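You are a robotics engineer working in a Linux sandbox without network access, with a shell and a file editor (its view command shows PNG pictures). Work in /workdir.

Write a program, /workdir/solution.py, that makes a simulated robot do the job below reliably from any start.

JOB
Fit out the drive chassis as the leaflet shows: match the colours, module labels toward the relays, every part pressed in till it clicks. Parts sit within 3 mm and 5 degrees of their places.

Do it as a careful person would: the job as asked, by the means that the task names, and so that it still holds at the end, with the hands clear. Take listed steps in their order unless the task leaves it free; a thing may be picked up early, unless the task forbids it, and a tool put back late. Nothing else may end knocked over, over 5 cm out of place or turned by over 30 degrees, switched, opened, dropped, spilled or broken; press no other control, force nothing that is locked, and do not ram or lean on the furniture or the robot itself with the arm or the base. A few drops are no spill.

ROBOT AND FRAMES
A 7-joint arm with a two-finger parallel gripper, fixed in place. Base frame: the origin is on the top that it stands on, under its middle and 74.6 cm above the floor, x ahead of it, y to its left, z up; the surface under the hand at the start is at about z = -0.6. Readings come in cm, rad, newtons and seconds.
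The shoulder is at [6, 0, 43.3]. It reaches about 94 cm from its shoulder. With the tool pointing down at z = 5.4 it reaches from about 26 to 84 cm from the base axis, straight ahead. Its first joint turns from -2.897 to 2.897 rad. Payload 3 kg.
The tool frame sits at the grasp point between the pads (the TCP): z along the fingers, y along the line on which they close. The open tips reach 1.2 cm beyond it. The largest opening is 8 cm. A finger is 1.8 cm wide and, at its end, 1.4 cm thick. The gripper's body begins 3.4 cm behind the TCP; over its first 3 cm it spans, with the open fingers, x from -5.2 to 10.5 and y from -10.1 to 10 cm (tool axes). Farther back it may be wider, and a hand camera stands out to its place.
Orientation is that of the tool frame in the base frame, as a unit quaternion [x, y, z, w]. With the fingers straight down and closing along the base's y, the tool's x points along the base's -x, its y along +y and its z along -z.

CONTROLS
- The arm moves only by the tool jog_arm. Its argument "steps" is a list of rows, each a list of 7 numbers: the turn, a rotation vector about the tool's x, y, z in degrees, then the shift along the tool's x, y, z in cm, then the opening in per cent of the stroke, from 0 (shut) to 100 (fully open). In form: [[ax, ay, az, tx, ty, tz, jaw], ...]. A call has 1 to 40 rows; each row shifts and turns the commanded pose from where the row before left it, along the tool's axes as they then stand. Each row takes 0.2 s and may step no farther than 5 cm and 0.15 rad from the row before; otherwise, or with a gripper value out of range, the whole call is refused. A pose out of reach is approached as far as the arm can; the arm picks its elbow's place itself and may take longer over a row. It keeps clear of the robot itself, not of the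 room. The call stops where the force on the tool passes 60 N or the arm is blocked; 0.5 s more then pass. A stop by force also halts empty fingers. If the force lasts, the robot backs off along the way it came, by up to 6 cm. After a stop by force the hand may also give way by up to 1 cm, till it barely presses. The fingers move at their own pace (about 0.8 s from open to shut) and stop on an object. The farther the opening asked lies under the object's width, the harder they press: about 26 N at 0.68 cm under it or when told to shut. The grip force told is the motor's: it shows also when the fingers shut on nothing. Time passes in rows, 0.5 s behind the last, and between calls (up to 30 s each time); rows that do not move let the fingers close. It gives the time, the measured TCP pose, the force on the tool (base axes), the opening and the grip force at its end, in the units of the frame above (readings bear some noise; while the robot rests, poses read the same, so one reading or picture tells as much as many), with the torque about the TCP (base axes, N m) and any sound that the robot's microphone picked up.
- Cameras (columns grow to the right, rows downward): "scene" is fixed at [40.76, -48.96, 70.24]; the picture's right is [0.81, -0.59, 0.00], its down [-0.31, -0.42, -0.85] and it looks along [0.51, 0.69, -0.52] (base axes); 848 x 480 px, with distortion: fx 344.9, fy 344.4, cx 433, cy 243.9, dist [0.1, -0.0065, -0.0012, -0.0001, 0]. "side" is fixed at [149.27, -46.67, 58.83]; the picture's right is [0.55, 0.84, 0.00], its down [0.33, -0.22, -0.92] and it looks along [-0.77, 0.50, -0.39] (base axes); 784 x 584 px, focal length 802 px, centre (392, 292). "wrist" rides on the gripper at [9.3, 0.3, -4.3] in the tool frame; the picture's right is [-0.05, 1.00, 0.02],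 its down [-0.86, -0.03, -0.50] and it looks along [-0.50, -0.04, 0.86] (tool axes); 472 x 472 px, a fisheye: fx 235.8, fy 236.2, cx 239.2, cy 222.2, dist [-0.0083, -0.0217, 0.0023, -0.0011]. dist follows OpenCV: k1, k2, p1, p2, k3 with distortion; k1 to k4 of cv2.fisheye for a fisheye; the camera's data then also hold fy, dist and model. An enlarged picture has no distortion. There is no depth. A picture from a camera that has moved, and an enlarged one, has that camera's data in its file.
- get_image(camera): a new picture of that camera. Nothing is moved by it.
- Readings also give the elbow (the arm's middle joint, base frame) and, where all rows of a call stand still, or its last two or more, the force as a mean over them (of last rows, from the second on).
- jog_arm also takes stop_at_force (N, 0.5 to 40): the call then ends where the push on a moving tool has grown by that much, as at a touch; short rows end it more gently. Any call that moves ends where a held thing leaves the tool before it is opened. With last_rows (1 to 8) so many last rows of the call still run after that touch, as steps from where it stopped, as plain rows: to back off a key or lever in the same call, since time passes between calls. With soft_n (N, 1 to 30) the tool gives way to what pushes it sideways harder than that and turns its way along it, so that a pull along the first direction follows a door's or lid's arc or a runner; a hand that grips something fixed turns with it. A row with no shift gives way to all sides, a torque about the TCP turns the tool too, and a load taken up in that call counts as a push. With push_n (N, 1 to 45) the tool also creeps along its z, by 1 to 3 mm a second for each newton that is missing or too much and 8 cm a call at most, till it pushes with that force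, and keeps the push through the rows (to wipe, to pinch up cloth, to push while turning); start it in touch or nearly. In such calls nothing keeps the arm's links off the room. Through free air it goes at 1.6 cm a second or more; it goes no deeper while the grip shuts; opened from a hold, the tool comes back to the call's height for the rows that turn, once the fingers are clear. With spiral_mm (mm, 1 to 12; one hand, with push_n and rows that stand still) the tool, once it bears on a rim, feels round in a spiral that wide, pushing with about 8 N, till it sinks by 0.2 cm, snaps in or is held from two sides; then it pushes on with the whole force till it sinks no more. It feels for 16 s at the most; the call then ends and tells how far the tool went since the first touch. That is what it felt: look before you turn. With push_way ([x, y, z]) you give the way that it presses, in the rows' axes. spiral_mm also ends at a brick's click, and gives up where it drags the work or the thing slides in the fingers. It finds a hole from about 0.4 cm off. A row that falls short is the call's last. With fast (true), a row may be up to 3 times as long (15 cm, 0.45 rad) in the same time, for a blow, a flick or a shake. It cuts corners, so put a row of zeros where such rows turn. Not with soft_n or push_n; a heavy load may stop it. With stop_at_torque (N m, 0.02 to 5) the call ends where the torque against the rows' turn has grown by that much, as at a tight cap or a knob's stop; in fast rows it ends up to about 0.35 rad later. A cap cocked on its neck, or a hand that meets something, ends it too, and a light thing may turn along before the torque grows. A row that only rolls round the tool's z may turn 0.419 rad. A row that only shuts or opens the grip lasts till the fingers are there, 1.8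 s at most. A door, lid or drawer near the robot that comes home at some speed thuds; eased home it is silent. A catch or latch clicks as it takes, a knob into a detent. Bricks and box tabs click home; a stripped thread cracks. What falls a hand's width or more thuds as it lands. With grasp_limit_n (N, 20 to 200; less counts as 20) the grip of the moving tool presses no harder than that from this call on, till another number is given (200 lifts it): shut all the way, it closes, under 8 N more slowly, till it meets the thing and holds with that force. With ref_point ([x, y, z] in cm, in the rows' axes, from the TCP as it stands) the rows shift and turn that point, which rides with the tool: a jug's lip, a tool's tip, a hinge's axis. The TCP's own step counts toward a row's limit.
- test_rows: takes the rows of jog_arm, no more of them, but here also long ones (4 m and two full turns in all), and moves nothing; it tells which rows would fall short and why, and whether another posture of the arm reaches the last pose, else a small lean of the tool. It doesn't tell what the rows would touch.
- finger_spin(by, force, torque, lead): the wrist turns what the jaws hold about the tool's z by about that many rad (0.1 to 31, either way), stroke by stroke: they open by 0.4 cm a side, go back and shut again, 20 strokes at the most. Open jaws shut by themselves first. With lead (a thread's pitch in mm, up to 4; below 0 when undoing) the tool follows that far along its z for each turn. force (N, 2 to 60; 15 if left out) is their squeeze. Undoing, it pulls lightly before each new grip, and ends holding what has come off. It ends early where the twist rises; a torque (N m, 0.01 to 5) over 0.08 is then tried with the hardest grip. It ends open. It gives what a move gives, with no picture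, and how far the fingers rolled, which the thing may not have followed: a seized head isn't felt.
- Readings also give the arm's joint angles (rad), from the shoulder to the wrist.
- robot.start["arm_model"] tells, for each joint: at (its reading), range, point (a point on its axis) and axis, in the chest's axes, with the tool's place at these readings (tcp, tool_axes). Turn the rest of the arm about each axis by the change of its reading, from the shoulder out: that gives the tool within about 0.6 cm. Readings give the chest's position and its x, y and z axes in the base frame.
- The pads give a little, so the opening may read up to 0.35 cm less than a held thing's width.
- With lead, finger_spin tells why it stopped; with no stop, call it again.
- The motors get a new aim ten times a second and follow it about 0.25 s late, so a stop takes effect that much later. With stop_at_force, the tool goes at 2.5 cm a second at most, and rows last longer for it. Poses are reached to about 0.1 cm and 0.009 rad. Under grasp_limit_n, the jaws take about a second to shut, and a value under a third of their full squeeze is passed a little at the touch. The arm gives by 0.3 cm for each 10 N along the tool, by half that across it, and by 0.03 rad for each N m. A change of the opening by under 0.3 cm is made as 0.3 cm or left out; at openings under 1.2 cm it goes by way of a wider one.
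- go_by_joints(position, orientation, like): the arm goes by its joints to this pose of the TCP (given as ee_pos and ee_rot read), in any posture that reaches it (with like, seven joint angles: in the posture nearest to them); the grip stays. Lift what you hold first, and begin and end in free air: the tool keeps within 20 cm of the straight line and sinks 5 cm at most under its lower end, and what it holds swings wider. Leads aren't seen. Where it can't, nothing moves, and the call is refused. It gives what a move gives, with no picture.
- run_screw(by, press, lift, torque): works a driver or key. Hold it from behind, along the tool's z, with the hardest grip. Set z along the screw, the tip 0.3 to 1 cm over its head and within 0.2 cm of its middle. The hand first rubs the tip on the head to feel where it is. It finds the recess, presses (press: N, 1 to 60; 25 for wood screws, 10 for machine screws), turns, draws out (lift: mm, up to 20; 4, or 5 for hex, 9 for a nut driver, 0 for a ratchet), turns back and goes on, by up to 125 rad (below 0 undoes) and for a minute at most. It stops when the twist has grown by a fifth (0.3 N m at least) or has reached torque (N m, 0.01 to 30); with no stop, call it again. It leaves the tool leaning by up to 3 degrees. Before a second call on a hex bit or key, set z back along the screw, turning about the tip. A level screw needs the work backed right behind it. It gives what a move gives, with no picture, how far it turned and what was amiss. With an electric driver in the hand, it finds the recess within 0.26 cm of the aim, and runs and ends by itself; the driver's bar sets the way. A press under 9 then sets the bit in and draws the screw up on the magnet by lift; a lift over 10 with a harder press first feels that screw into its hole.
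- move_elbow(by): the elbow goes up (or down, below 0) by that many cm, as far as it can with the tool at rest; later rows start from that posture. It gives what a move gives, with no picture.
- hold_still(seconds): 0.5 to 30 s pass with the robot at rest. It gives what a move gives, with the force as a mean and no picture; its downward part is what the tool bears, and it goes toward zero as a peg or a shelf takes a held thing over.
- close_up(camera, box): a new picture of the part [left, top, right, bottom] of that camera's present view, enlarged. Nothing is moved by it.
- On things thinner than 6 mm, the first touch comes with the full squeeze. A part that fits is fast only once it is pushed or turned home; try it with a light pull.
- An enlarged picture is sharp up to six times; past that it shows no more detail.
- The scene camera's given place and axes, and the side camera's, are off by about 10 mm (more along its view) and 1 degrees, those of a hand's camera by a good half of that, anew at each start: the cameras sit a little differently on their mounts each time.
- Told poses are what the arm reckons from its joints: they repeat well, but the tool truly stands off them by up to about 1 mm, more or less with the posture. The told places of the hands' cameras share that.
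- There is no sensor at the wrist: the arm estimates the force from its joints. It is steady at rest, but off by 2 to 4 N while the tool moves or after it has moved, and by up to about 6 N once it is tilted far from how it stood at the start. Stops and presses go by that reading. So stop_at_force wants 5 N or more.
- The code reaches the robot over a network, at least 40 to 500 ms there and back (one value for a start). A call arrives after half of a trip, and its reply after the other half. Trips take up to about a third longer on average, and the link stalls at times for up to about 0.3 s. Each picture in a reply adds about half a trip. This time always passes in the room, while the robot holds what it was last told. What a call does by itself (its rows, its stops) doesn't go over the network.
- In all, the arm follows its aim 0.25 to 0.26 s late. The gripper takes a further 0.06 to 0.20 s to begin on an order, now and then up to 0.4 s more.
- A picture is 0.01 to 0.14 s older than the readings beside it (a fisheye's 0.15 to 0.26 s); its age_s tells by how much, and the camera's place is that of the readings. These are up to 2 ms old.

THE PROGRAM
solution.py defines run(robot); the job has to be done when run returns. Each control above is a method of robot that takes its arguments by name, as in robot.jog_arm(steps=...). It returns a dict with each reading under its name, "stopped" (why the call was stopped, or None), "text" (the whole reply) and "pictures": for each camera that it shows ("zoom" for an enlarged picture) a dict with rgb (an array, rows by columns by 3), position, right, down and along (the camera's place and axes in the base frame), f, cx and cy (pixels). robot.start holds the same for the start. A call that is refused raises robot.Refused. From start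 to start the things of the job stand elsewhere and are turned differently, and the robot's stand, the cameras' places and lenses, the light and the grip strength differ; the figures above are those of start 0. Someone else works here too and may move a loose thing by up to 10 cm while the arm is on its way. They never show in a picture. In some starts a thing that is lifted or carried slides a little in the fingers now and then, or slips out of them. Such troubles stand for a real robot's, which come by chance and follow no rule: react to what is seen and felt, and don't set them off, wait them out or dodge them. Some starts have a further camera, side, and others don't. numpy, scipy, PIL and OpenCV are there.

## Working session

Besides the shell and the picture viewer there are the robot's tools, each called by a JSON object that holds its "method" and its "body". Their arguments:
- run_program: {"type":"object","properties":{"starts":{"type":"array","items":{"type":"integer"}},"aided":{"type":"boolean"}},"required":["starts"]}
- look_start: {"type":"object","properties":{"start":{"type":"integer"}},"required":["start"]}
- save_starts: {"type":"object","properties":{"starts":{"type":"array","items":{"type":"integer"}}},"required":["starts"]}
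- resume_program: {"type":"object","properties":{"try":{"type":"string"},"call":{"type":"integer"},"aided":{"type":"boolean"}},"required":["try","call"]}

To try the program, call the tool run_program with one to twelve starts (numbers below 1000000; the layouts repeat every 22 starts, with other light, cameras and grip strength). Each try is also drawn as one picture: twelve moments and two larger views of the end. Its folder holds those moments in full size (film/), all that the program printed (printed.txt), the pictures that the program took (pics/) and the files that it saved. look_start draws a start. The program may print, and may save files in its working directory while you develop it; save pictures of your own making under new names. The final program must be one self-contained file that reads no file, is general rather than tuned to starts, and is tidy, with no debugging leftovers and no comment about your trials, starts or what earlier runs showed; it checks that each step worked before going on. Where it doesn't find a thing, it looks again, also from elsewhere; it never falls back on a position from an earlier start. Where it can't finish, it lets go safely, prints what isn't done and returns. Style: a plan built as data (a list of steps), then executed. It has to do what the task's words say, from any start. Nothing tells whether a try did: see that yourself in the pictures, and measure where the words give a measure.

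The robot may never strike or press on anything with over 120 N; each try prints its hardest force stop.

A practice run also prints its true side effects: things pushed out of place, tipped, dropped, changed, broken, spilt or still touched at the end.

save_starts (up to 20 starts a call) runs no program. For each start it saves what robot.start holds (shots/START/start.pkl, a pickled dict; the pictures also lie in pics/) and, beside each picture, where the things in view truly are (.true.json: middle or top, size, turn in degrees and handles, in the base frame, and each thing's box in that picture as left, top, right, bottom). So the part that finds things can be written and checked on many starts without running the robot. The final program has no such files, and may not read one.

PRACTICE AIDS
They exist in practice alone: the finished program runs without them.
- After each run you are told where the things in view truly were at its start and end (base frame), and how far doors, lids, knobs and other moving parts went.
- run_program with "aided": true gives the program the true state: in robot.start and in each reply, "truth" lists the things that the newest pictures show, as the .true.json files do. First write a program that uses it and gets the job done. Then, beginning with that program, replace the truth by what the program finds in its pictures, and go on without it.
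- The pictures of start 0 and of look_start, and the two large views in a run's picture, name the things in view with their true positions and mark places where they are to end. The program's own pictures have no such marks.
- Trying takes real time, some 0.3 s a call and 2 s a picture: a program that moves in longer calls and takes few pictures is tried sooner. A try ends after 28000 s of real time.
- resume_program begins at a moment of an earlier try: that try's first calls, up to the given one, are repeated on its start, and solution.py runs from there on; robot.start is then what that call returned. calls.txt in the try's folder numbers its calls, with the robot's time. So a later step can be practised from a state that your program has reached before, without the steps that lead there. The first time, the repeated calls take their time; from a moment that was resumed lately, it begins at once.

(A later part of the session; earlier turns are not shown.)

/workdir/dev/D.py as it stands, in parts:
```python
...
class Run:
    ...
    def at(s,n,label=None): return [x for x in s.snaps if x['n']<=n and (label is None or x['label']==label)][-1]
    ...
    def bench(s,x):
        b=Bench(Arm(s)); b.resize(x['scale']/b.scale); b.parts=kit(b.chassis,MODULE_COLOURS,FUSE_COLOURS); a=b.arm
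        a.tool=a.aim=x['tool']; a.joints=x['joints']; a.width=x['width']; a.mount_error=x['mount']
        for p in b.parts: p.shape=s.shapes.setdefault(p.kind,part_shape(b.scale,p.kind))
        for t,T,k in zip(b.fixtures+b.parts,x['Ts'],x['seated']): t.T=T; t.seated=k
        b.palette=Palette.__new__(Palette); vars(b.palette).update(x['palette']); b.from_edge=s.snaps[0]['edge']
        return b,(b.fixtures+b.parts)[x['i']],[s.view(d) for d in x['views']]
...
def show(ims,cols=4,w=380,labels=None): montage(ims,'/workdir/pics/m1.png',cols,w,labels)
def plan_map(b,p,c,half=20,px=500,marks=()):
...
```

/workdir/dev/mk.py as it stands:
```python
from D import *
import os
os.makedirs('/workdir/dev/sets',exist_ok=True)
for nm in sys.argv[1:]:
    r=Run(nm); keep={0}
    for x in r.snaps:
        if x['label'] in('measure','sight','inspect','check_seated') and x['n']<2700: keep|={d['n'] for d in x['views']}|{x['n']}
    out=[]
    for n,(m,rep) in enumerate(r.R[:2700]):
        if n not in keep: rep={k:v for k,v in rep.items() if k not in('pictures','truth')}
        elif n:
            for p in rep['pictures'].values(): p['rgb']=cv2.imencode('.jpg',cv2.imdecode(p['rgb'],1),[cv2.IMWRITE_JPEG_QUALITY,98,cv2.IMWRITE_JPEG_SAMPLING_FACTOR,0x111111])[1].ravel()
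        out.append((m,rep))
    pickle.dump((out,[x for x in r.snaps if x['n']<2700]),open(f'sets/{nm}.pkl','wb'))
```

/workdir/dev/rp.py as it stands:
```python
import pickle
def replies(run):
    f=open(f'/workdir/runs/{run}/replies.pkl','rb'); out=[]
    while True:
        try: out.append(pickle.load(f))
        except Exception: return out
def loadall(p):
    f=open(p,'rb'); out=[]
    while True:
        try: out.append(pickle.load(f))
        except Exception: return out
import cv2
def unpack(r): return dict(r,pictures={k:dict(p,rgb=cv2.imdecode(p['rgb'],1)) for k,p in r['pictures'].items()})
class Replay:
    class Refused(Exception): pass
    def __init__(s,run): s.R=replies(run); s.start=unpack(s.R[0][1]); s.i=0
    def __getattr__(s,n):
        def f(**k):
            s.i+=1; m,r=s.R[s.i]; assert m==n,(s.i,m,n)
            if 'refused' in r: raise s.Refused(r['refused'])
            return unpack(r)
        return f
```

```bash
cd /workdir/dev && export OMP_NUM_THREADS=1 OPENBLAS_NUM_THREADS=1 && python3 mk.py 018_start151 && W=130 ./lg 018_start151 222 395 "hol 0| \. go_|truth [^w]|sight" | cut -c1-120; cat > a17.py <<'E'
from D import *
r=Run('sets/018_start151.pkl'); ims=[]
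for n,l in ((224,'sight'),(245,'inspect'),(353,'inspect'),(448,'inspect'),(472,'inspect'),(748,'inspect')):
    b,p,vs=r.bench(r.at(n,l)); ims.append(vs[-1].rgb[...,::-1])
for n in (216,353):
    b,p,_=r.bench(r.at(n,'plan')); ims.append(plan_map(b,p,p.T[:3,3],25))
show(ims,4,340)
E
python3 a17.py
```

```text
[223] . jog 7 12 [78.82 43.09 10.04] F [ 1. 3. -0.] w 0.0 5 
[225] . jog 1 [78.82 43.13 9.8 ] F [1. 1. 1.] w 0.0 6 
[226] . jog 19 7 [78.88 43.11 8.46] F [1. 2. 1.] w 0.0 6 stopped in row 17: touch
[227] truth white power module (80.3, 43.1, 3.2) -118.0 16
[227] . jog 1 18 [78.92 43.15 8.46] F [0. 0. 6.] w 0.0 5 
[228] truth white power module (80.2, 42.8, 3.4) -120.0 17
[228] . jog 3 18 [78.54 42.51 8.59] F [3. 4. 7.] w 0.0 6 
[229] truth white power module (80.0, 42.4, 3.5) -123.0 23
[229] . jog 3 18 [78.08 41.64 8.67] F [1. 2. 4.] w 0.0 6 
[230] truth white power module (79.8, 42.0, 3.6) -127.0 33
[230] . jog 3 18 [77.56 40.74 8.58] F [ 2. -1. 2.] w 0.0 6 
[231] truth white power module (79.6, 41.6, 3.6) -130.0 41
[231] . jog 3 18 [77.06 40.04 8.33] F [ 1. -0. 3.] w 0.0 5 
[232] truth white power module (79.2, 40.6, 3.0) -152.0 56
[232] . jog 3 18 [76.57 39.25 8.03] F [0. 1. 1.] w 0.0 6 
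[233] truth white power module (78.4, 39.4, 2.1) 150.0 89
[233] . jog 3 18 [76.16 38.42 7.73] F [2. 1. 1.] w 0.0 5 
[234] . jog 3 18 [75.65 37.72 7.39] F [1. 2. 1.] w 0.0 6 
[235] . jog 5 [75.67 37.71 9.42] F [ 0. 1. -3.] w 0.0 6 
[236] . jog 3 [75.67 37.64 12.38] F [ 2. -0. -1.] w 0.0 5 
[245] INSPECT white module [77.35 38.22 2.33] 0.94 [78.45 39.41 2.02] up[-0.93 -0.36 0.01]
[245] DRAG white module 16.0 None
[245] PLAN white module NONE 408
[245] DRAG white module 16.0 ('[78.06 40.93 5.28] up[-0.34 0. -0.94]', array([-8.86, 1.56, 0. ]))
[245] PLAN orange module y-15/-15 o1.6 w6.21>stand:7 tcp[0.36 0. 1.09] to[39. 41.5 2.7] 412
[246] . jog 1 [75.8 29.12 15.89] F [ 1. 2. -2.] w 7.81 0 
[250] . jog 6 12 [70.63 43.91 8.77] F [2. 2. 2.] w 7.81 0 
[252] . jog 2 [70.62 43.88 8.36] F [-1. 1. 1.] w 7.81 0 
[253] . jog 15 8 [70.67 43.88 4.8 ] F [-2. 1. 2.] w 7.81 0 
[254] . jog 1 [70.67 43.89 4.82] F [-2. 2. 2.] w 6.21 23 
[255] . jog 6 [70.65 43.9 6.75] F [ 3. 1. -3.] w 6.21 23 
[256] . jog 6 [70.61 43.89 13.79] F [-0. 0. -3.] w 6.21 23 
[261] measure 0.98 d[ 0. -0.03 -0.07] r[-0.1 0.1 -0. ] [39.04 41.54 12.77] up[0. 0. 1.]
[262] . jog 16 15 [39.28 41.67 6.16] F [2. 0. 1.] w 6.21 23 
[263] measure 0.98 d[0.01 0.02 0.04] r[-0. 0.1 -0. ] [38.98 41.51 5.11] up[0. 0. 1.]
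[264] . jog 4 [39.22 41.63 5.49] F [1. 1. 0.] w 6.21 23 
[265] . jog 2 [39.3 41.67 5.23] F [0. 2. 1.] w 6.21 23 
[266] . jog 17 7 [39.28 41.63 3.76] F [ 1. -1. 0.] w 6.21 22 stopped in row 17: touch
[267] . jog 1 [39.28 41.63 3.76] F [ 2. -0. -0.] w 7.39 0 
[267] let go at [38.97 41.47 2.71] up[-0. 0. 1.] in holder [ 2.4 -21.32 -1.69] click False
[268] . jog 6 [39.29 41.68 5.73] F [ 1. -0. -1.] w 7.39 0 
[269] . jog 5 [39.27 41.66 11.23] F [0. 1. 1.] w 7.39 0 
[269] DRAG white module 16.0 ('[78.06 40.93 5.28] up[-0.34 0. -0.94]', array([-8.86, 1.56, 0. ]))
[270] . jog 1 [39.27 41.68 11.19] F [0. 1. 1.] w 0.0 26 
[276] . jog 9 12 [78.07 40.9 7.21] F [ 1. -0. 0.] w 0.0 25 
[278] . jog 2 [78.04 40.91 6.87] F [ 3. 0. -1.] w 0.0 26 
[279] truth white power module (78.5, 39.4, 2.0) 150.0 89
[279] . jog 19 7 [78.09 40.92 5.76] F [ 1. -0. 1.] w 0.0 25 stopped in row 13: touch
[280] . jog 1 18 [78.12 40.94 5.75] F [ 2. -0. 5.] w 0.0 25 
[281] truth white power module (78.4, 39.5, 2.5) 150.0 89
[281] . jog 3 18 [77.29 41.2 5.73] F [4. 2. 4.] w 0.0 25 
[282] truth white power module (78.2, 39.6, 2.9) 150.0 90
[282] . jog 3 18 [76.29 41.33 5.61] F [2. 2. 4.] w 0.0 25 
[283] truth white power module (77.8, 39.8, 2.9) 115.0 90
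[283] . jog 3 18 [75.51 41.42 5.61] F [0. 1. 7.] w 0.0 25 
[284] truth white power module (77.5, 39.9, 2.9) -25.0 90
[284] . jog 3 18 [74.65 41.53 5.63] F [ 3. -3. 7.] w 0.0 26 
[285] truth white power module (76.9, 40.2, 3.9) -25.0 90
[285] . jog 3 18 [73.72 41.94 5.75] F [4. 2. 7.] w 0.0 26 
[286] truth white power module (78.0, 39.5, 2.3) 150.0 90
[286] . jog 3 18 [72.72 41.95 5.41] F [1. 2. 0.] w 0.0 26 
[287] truth white power module (78.0, 39.4, 2.1) 150.0 90
[287] . jog 3 18 [71.83 42.11 5.1 ] F [4. 1. 1.] w 0.0 25 
[288] . jog 3 18 [70.95 42.27 4.85] F [2. 0. 1.] w 0.0 26 
[289] . jog 3 18 [70.01 42.47 4.62] F [2. 0. 1.] w 0.0 25 
[290] . jog 6 [70.03 42.46 6.55] F [ 2. 0. -0.] w 0.0 26 
[291] . jog 5 [69.96 42.43 11.55] F [3. 1. 0.] w 0.0 26 
[302] INSPECT white module [71.19 40.79 1.03] 0.5 None
[353] INSPECT white module [77.5 39.5 1.14] 0.93 [78.01 39.39 2.14] up[-0.92 -0.4 0.01]
[353] DRAG white module 16.0 ('[77.05 39.39 5.48] up[ 0.34 0. -0.94]', array([-8.86, 1.56, 0. ]))
[354] . jog 1 [74.81 32.88 14.65] F [ 0. -0. 0.] w 0.0 25 
[358] . jog 9 12 [77.04 39.4 7.31] F [0. 2. 0.] w 0.0 26 
[360] . jog 2 [77.05 39.4 6.97] F [2. 0. 1.] w 0.0 25 
[361] . jog 19 7 [77.09 39.4 5.75] F [0. 0. 2.] w 0.0 25 stopped in row 13: touch
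[362] truth white power module (78.1, 39.3, 2.1) 150.0 90
[362] . jog 1 18 [77.14 39.42 5.72] F [-2. 0. 6.] w 0.0 25 
[363] truth white power module (77.9, 39.4, 2.6) 150.0 90
[363] . jog 3 18 [76.29 39.68 5.7 ] F [4. 2. 4.] w 0.0 25 
[364] truth white power module (77.7, 39.5, 2.9) -17.0 90
[364] . jog 3 18 [75.38 39.72 5.63] F [4. 2. 5.] w 0.0 25 
[365] truth white power module (77.7, 39.5, 2.8) 150.0 90
[365] . jog 3 18 [75.19 39.69 5.7 ] F [-1. -1. 4.] w 0.0 0 stopped in row 2: the force on the tool passed its limit at 6
[366] truth white power module (78.0, 39.4, 2.1) 150.0 91
[366] . jog 6 [75.18 39.75 7.56] F [ 0. 1. -2.] w 0.0 0 
[367] . jog 3 [75.13 39.69 11.03] F [ 1. 2. -0.] w 0.0 0 
[373] INSPECT white module [76.27 39.63 2.07] 0.94 [77.99 39.43 2.15] up[-0.92 -0.4 -0. ]
[373] DRAG white module 16.0 ('[77.03 39.43 5.5 ] up[ 0.34 0. -0.94]', array([-8.86, 1.56, 0. ]))
[374] . jog 1 [73.55 32.9 15.58] F [2. 0. 1.] w 0.0 0 
[378] . jog 9 12 [77.03 39.4 7.25] F [2. 0. 1.] w 0.0 0 
[380] . jog 2 [77.04 39.44 7. ] F [2. 1. 1.] w 0.0 0 
[381] truth white power module (78.0, 39.4, 2.1) 151.0 91
[381] . jog 19 7 [77.04 39.48 5.79] F [-1. 1. 3.] w 0.0 0 stopped in row 14: touch
[382] . jog 1 18 [77.04 39.49 5.78] F [-0. -0. 7.] w 0.0 0 
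[383] truth white power module (77.8, 39.5, 2.7) 150.0 90
[383] . jog 3 18 [76.2 39.66 5.74] F [3. 3. 2.] w 0.03 1 
[384] truth white power module (77.6, 39.6, 2.9) 146.0 90
[384] . jog 3 18 [75.31 39.7 5.6 ] F [2. 0. 7.] w 0.0 0 
[385] truth white power module (77.4, 39.7, 3.3) -22.0 91
[385] . jog 3 18 [74.54 39.91 5.69] F [6. 2. 7.] w 0.0 0 
[386] truth white power module (77.3, 39.8, 3.5) -16.0 92
[386] . jog 3 18 [73.57 40.01 5.57] F [0. 1. 5.] w 0.0 0 
[387] truth white power module (77.9, 39.3, 2.1) 150.0 90
[387] . jog 3 18 [72.62 40.12 5.2 ] F [ 2. -0. 2.] w 0.0 0 
[388] . jog 3 18 [71.74 40.28 4.85] F [ 1. -1. 2.] w 0.0 0 
[389] . jog 3 18 [70.89 40.44 4.55] F [0. 2. 2.] w 0.0 0 
[390] . jog 6 [70.82 40.44 6.53] F [ 0. -1. -1.] w 0.0 0 
[391] . jog 5 [70.79 40.4 11.48] F [-0. 1. 1.] w 0.0 0 
```

View /workdir/pics/m1.png

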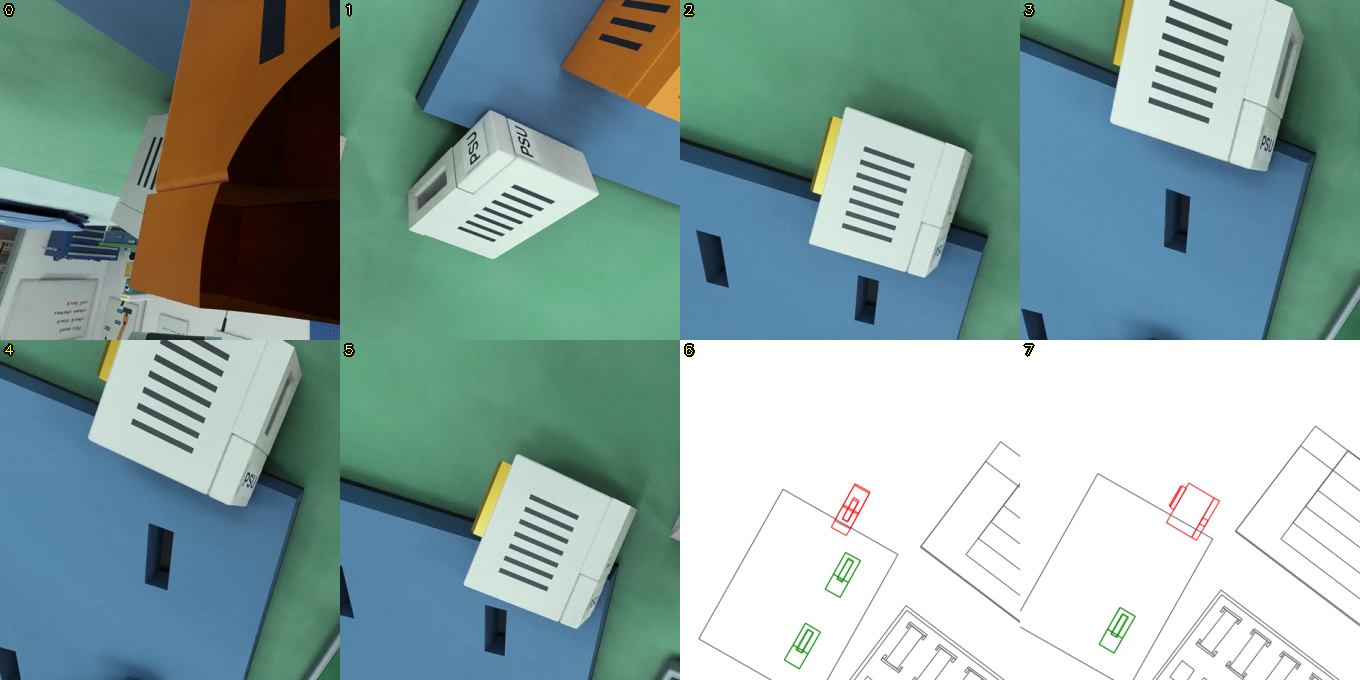

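```bash
cd /workdir/dev; wc -l src/*.py; cat build.py; cat src/90_job.py
```

```text
   240 src/10_geometry.py
   126 src/20_shapes.py
   148 src/30_view.py
   285 src/40_arm.py
   166 src/50_fixtures.py
   131 src/60_parts.py
   370 src/70_scene.py
   353 src/80_planning.py
   287 src/85_handling.py
   102 src/90_job.py
  2208 total
import glob,sys
def source(): return ''.join(open(f).read() for f in sorted(glob.glob('/workdir/dev/src/*.py'))).rstrip()+'\n'
if __name__=='__main__':
    s=source(); open('/workdir/dev/sol.py','w').write(s)
    for extra in sys.argv[1:]: s+='\n\n'+open('/workdir/dev/'+extra).read()
    open('/workdir/solution.py','w').write(s)
# ---------------------------------------------------------------- the job

MODULE_COLOURS, FUSE_COLOURS = ("white", "orange", "yellow", "teal"), ("red", "blue")
MOST_MOVES, MOST_SETBACKS = 20, 8


def kit(chassis, module_colours, fuse_colours):
    """The parts in the leaflet's order."""
    modules = [Thing(f"{colour} module", "module", colour, chassis, (x, MODULE_Y, 4.8))
               for colour, x in zip(module_colours, MODULE_X)]
    return (modules
            + [Thing(f"{module.colour} plug", "plug", module.colour, module, PLUG_ON_MODULE) for module in modules]
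            + [Thing(f"relay K{i}", "relay", "grey", chassis, (x, FRONT_Y, 3.78)) for i, x in enumerate(RELAY_X, 1)]
            + [Thing(f"{colour} fuse", "fuse", colour, chassis, (x, FRONT_Y, 3.28)) for colour, x in zip(fuse_colours, FUSE_X)]
            + [Thing("battery", "battery", "purple", chassis, (BATTERY_X, FRONT_Y, 3.25))])


def work_on(bench, part, done, seating=False, may_clear=True):
    """Moves the part on till done() holds, recovering from setbacks as long as there is hope."""
    handler, setbacks, upset = Handler(bench, part), 0, False
    for move in itertools.count():
        try:
            if upset:
                handler.recover()
                upset = False
            if not handler.grip and (done() or setbacks > MOST_SETBACKS or move > MOST_MOVES):
                return
            if not (handler.advance(seating) or may_clear and move_neighbour(bench, part) or handler.work_loose()):
                raise Setback("there is no way to take it")
        except Setback as why:
            print(f"{part.name}: {why}")
            setbacks, upset = setbacks + (4 if part.T is None else 1), True
            if setbacks > MOST_SETBACKS + 3:
                return


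def move_neighbour(bench, part):
    """Moves aside a loose part that keeps the hand from this one. Tells whether there was one."""
    if blocker := Planner(bench, part).blocker():
        first = blocker.T
        work_on(bench, blocker, lambda: blocker.T is None or gap(blocker.T, first)[0] > 6, may_clear=False)
        return blocker.T is None or gap(blocker.T, first)[0] > 1
    return False


def clear_away(bench, part):
    work_on(bench, part, lambda: part.T is None or not Planner(bench, part).in_the_way())


def fit(bench, part):
    if part.holder.seated:
        work_on(bench, part, lambda: part.seated, seating=True)


def review(bench):
    """Looks over the chassis, and closely at any part that doesn't show in its seat."""
    views = bench.look_over_chassis()
    for part in bench.parts:
        if part.seated:
            T, score = bench.fit_part(part, part.T, views)
            if not (score > 0.6 and part.at_seat(T)):
                part.seated = bench.inspect(part, part.T[:3, 3]) and part.at_seat(part.T)


def withdraw(bench):
    """Opens the hand and takes it well above the work."""
    arm = bench.arm
    arm.jog(shifted(arm.aim, 6 * Z))
    arm.grip(Arm.STROKE)
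    if not any(bench.go_to_station(*station) for station in SURVEY):
        raise Setback("the hand couldn't be taken away")


def perform(step, *arguments):
    """Carries out a step of the plan, a second time if need be. Tells whether it went through."""
    for _ in range(2):
        try:
            step(*arguments)
            return True
        except Setback as why:
            print(f"{step.__name__}: {why}")
    return False


def plan_for(parts):
    """The job's steps. Parts that are in already are passed over in the second round of fitting."""
    clearing = [(clear_away, part) for part in parts[1:]]
    fitting = [(fit, part) for part in parts]
    return [(Bench.find_parts,), *clearing, *fitting, (review,), *fitting, (withdraw,)]


def run(robot):
    bench = Bench(Arm(robot))
    if not perform(Bench.find_fixtures, bench):
        print("Not done: no part is fitted.")
        return
    bench.parts = kit(bench.chassis, bench.read_labels(MODULE_LABELS, MODULE_COLOURS),
                      bench.read_labels(FUSE_LABELS, FUSE_COLOURS))
    for step, *arguments in plan_for(bench.parts):
        perform(step, bench, *arguments)
    missing = [part.name for part in bench.parts if not part.seated]
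    print("Not done: " + ", ".join(missing) if missing else "All parts are in.")
```

```bash
cd /workdir/dev; cat src/85_handling.py
```

```text
# ---------------------------------------------------------------- taking, putting and pressing

CRUISE = 8.5
GIVE = 0.02
HARDEST_PUSH = 48
PAD_FIRMNESS = 50
OFFSETS = [(0, 0, 0), (0, 0, 0), (0.16, 0, 0), (-0.16, 0, 0), (0, 0.16, 0), (0, -0.16, 0), (0, 0, 3), (0, 0, -3)]


class Handler:
    """Carries out the moves of one part, and checks each of them by sight and by touch."""

    def __init__(self, bench, part):
        self.bench, self.arm, self.part = bench, bench.arm, part
        self.radius = np.linalg.norm(part.shape.high) + 1.2
        self.grip = None
        self.fresh_grip = False
        self.taken_at = None
        self.heading_for = None
        self.pressed = False
        self.shunned = []
        self.former_places = []

    @property
    def riders(self):
        return hand_boxes(max(self.arm.width, self.arm.opening)) + self.arm.load

    def above(self, tool):
        """The pose over this one at which the hand and its load are clear of the work."""
        bench, tools = self.bench, shifted(tool, np.outer(np.arange(0, 16, 0.5), Z))
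        work = bench.things(self.part, bench.leaflet)[len(ROBOT_STAND.poses):] + slab(bench.table + CRUISE)
        return tools[np.argmax(room_for(self.riders, tools, work, 1.5).min(1))]

    def hover(self, goal):
        """Goes to above the goal, in a posture from which the arm can come straight down to it."""
        arm, bench, above = self.arm, self.bench, self.above(shifted(goal, 5 * Z))
        self.heading_for = goal
        posture, cost = arm.model.postures(goal[None], bench.obstacles(self.part), arm.joints, (above - goal)[2, 3])
        posture, reached = arm.model.solve(above[None], posture[0], 3)
        obstacles = bench.things(self.part if self.grip else None) + slab(bench.table + CRUISE)
        if np.isinf(cost[0]) or not reached[0] or not arm.travel(above, obstacles, posture[0]):
            raise Setback("the arm can't get there")
        arm.settle()

    def rise(self):
        arm = self.arm
        arm.glide(shifted(arm.aim, 2 * Z), 0.4)
        arm.glide(self.above(shifted(arm.aim, 3 * Z)), 1.2)

    def touch_down(self, goal, beyond):
        """Comes down gently to the goal and a little beyond, till it touches. Gives the height left."""
        self.arm.jog(shifted(goal, -beyond * Z), 0.12, stop_at_force=7)
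        if self.grip and not self.arm.holding:
            raise Setback("it slipped out")
        return self.arm.tool[2, 3] - goal[2, 3]

    def sight(self, views):
        """Takes another picture of the part where it rests. Gives how far it is from where it was thought to be."""
        bench, part, expected = self.bench, self.part, self.part.T
        views.append(self.arm.close_view(expected[:3, 3], self.radius))
        T, score = bench.track(part, expected, views, LEVEL)
        if score < 0.55 or evidence(part.shape, T, views[-1:], bench.things(part)) < -5:
            raise Setback("it doesn't lie where it did")
        part.T = bench.right_way_round(part, T, views)
        distance, angle = gap(part.T, expected)
        upright_cell = part.kind == "battery" and part.T[2, 2] * expected[2, 2] > 0.9
        if distance > 0.6 or angle > 4 and not upright_cell:
            self.heading_for = None
            raise Setback("it has moved")
        return part.T[:3, 3] - expected[:3, 3]

    def approach(self, goal, height):
        """Comes to this height over a pose at the part, looking twice where the part is. Gives the corrected pose."""
        views = []
        self.hover(goal)
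        goal = shifted(goal, self.sight(views))
        self.arm.glide(shifted(goal, (height + 0.3) * Z), 0.5, stop_at_force=12)
        goal = shifted(goal, self.sight(views))
        self.arm.glide(shifted(goal, height * Z), 0.3)
        return goal

    def hold(self, T):
        """Notes that the part is in the hand, at this pose."""
        self.part.T = T
        self.grip = replace(self.grip, tools=inverse(T) @ self.arm.tool)
        self.arm.load = self.part.shape.solids.moved(inverse(self.grip.tools))

    def take(self, grip):
        arm, part, goal = self.arm, self.part, self.part.T @ grip.tools
        arm.grip(grip.openings)
        goal = self.approach(goal, part.boxes().reach(Z).max() + self.riders[:6].moved(goal).reach(-Z).max() + 0.2)
        arm.jog(goal, 0.25, stop_at_force=8)
        if gap(arm.tool, goal)[0] > 0.35:
            raise Setback("the fingers met something")
        arm.grip(0)
        if not -0.5 < arm.width - grip.widths < 0.15:
            arm.grip(grip.openings)
            raise Setback("the grip didn't take")
        self.grip, self.taken_at, self.fresh_grip, self.pressed = grip, goal, True, False
        T = nudged(part.T, np.r_[np.cross(part.T[:3, :3] @ grip.tools[:3, 1], arm.tool[:3, 1]), 0 * Z])
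        self.hold(shifted(T, -arm.tool[:3, 1] * (inverse(arm.tool) @ T @ grip.tools)[1, 3]))
        self.rise()

    def measure(self):
        """Looks at how the part sits in the fingers. It counts as having slid only if that fits clearly better."""
        arm, bench, part = self.arm, self.bench, self.part
        if not arm.holding:
            raise Setback("it slipped out")
        expected = arm.tool @ inverse(self.grip.tools)
        views = [arm.close_view(expected[:3, 3], self.radius)]
        T, score = max((bench.fit_part(part, expected, views, REACHES[first:], hinged(0 * Z, PAD_FIRMNESS))
                        for first in (4, 3)), key=lambda fit: fit[1])
        if score < 0.86:
            slid = bench.track(part, expected, views, hinged(arm.tool[:3, 1], PAD_FIRMNESS))
            if slid[1] > score + 0.1:
                T, score = slid
        if score < 0.55:
            raise Setback("it can't be made out in the fingers")
        self.hold(T)

    def aim_for(self, move, views):
        """Looks at the part in the fingers and at the move's holder. Gives the tool's pose and opening at the end."""
        arm, holder = self.arm, move.holder
        self.measure()
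        if holder:
            views.append(arm.close_view(move.T[:3, 3], 5 if holder.kind == "module" else 9))
            views[-1].hand += arm.load.moved(arm.tool).grown(0.15)
            move.T = self.bench.refit(holder, views, self.part) @ move.T
        goal, obstacles = move.T @ self.grip.tools, self.bench.obstacles(self.part)
        for leeway in (0, 0.25):
            openings, costs = best_openings(goal[None], self.grip.widths[None], LEAVING, obstacles.grown(-leeway))
            if np.isfinite(costs[0]):
                return goal, openings[0]
        raise Setback("it has slid too far in the fingers")

    def ease_off(self):
        self.arm.jog(pose(self.arm.aim[:3, :3], self.arm.tool[:3, 3] - 0.12 * Z), 0.4)

    def push(self, goal, hardest):
        """Pushes straight down in short steps till there is a click. Tells whether the tool got down to the goal.

        The grip stays light while the part may snap forward, so that it can give; it tightens as the goal comes near.
        """
        arm, rest = self.arm, self.arm.force
        rim = FOOT_LENGTH[self.part.kind] * self.bench.scale - 0.12
        for _ in range(30):
            force, height = arm.force - rest, arm.tool[2, 3] - goal[2, 3]
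            if arm.clicked or force[2] > (hardest if height < rim else min(hardest, 18)) or height < -1.6:
                break
            step = GIVE * force * (1, 1, 0) - (0.25 if force[2] < 12 else 0.15) * Z
            if arm.jog(shifted(arm.aim, step), grasp_limit_n=GRIP_FORCE + int(100 * np.clip(0.3 - height, 0, 1))):
                break
        if arm.clicked:
            arm.jog(shifted(arm.aim, -0.2 * Z))
        self.ease_off()
        return arm.clicked or arm.tool[2, 3] - goal[2, 3] < 0.25

    def put(self, move):
        """Sets the part down, or presses it into its hole, and lets go of it."""
        arm, part, views = self.arm, self.part, []
        seating = move.holder is part.holder
        height = 3.0 if seating and part.kind == "module" else 1.7
        self.hover(move.T @ self.grip.tools)
        goal, opening = self.aim_for(move, views)
        for across, along, yaw in OFFSETS:
            arm.glide(shifted(goal, (height + 0.7) * Z), 0.5, stop_at_force=15)
            goal, opening = self.aim_for(move, views)
            goal = nudged(goal, np.r_[yaw * DEG * Z, across * np.cross(goal[:3, 1], Z) + along * goal[:3, 1]])
            arm.glide(shifted(goal, height * Z), 0.2)
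            goal = shifted(goal, (arm.aim[:3, 3] - arm.tool[:3, 3]) * (0.5, 0.5, 0))
            arm.glide(shifted(goal, (height - 0.3) * Z), 0.2)
            arm.clicked = False
            left = self.touch_down(goal, 0.6)
            if not seating and abs(left) < 0.35 or move.holder and self.push(goal, HARDEST_PUSH if seating else 6):
                return self.let_go(opening)
        raise Setback("it didn't come down where it should")

    def let_go(self, opening):
        self.part.T = self.arm.tool @ inverse(self.grip.tools)
        self.grip, self.arm.load = None, Boxes()
        self.arm.grip(opening)

    def touch(self, tool):
        """Brings the shut fingertips down on the part, at about this pose. Gives the pose at which they bear on it."""
        self.arm.grip(0)
        if self.touch_down(self.approach(tool, 1.5), 0.7) < -0.5:
            raise Setback("it isn't under the fingers")
        return pose(self.arm.aim[:3, :3], self.arm.tool[:3, 3])

    def drag(self, tool, way):
        """Slides the part along this way under the fingertips, for as long as they bear on it."""
        arm, part, first = self.arm, self.part, self.touch(tool)
        self.former_places.append(part.T[:3, 3])
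        for step in np.linspace(0, way, int(np.linalg.norm(way)) + 2):
            sunk = first[2, 3] - arm.tool[2, 3]
            if sunk > 0.8 * part.shape.high[0] or arm.jog(shifted(first, step - (sunk + 0.3) * Z), 0.4, stop_at_force=18):
                break
        part.T = shifted(part.T, 0.9 * (arm.tool - first)[:3, 3])
        self.rise()
        self.bench.find(part)

    def press(self):
        """Presses the part, which stands in the mouth of its seat, home with the fingertips."""
        tools, costs = Planner(self.bench, self.part, self.shunned).touches()
        if np.isfinite(costs).any():
            first = self.touch(tools[costs.argmin()])
            self.arm.clicked = False
            self.push(shifted(first, -0.4 * Z), HARDEST_PUSH)
            self.rise()
        self.pressed = True
        self.check_seated()

    def check_seated(self):
        """Looks whether the part stays in its seat: from where the hand is, and in doubt from other places."""
        part, bench, clicked = self.part, self.bench, self.arm.clicked
        T, score = bench.track(part, part.T, [self.arm.close_view(part.T[:3, 3], self.radius)], LEVEL)
        if not (clicked and score > 0.6 and part.at_seat(T) and part.at_seat(part.T)):
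            bench.look_over_chassis()
            bench.find(part)
        part.seated = (clicked or self.pressed) and part.at_seat(part.T)

    def carry_out(self, move):
        if not self.grip:
            self.take(move.grip)
        self.put(move)
        self.part.T = move.T
        self.rise()
        if move.holder is self.part.holder:
            self.check_seated()

    def advance(self, seating):
        """Makes the part's next move. Tells whether there was one."""
        part = self.part
        if part.T is None:
            self.bench.find(part)
        if seating and not self.grip and not self.pressed and part.at_seat(part.T, proud=0.6):
            self.press()
            return True
        planner = Planner(self.bench, part, self.shunned)
        grips = self.grip[None] if self.grip else planner.picks()
        awkwardness = 0 if self.grip else grips.costs.min(initial=NO_GRIP)
        if drag := awkwardness > AWKWARD and planner.drag(awkwardness, self.former_places):
            self.drag(*drag)
        elif move := planner.choose(grips, seating):
            self.carry_out(move)
        elif self.grip:
            raise Setback("there is nowhere to put it")
        return bool(drag or move)

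    def work_loose(self):
        """Drags the part to a new place, even one where it can't be taken yet. Tells whether there was one."""
        if drag := Planner(self.bench, self.part, self.shunned).drag(np.inf, self.former_places):
            self.drag(*drag)
        return bool(drag)

    def put_back(self):
        """Sets the part down where it was taken or, failing that, where the hand is."""
        arm = self.arm
        try:
            self.hover(self.taken_at)
            arm.jog(shifted(self.taken_at, 3 * Z), 0.5, stop_at_force=10)
        finally:
            if arm.holding:
                arm.jog(shifted(arm.aim, (self.taken_at[2, 3] - arm.aim[2, 3]) * Z), 0.2, stop_at_force=7)
            self.let_go(self.grip.openings)
        self.rise()

    def recover(self):
        """After a setback: takes the hand up, and goes on with the same grip once or else finds the part again."""
        arm, bench, part = self.arm, self.bench, self.part
        arm.settle()
        if self.grip and not arm.holding:
            self.let_go(0)
            part.T = shifted(part.T, (1 - bench.obstacles(part).first_hit(part.T[:3, 3], -Z[None]).clip(0, 40)) * Z)
        elif self.heading_for is not None:
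            self.shunned.append(self.heading_for)
        self.heading_for = None
        self.rise()
        if self.grip and self.fresh_grip:
            self.fresh_grip = False
            return self.measure()
        if self.grip:
            self.put_back()
            bench.resurvey(SURVEY)
        bench.find(part)
```

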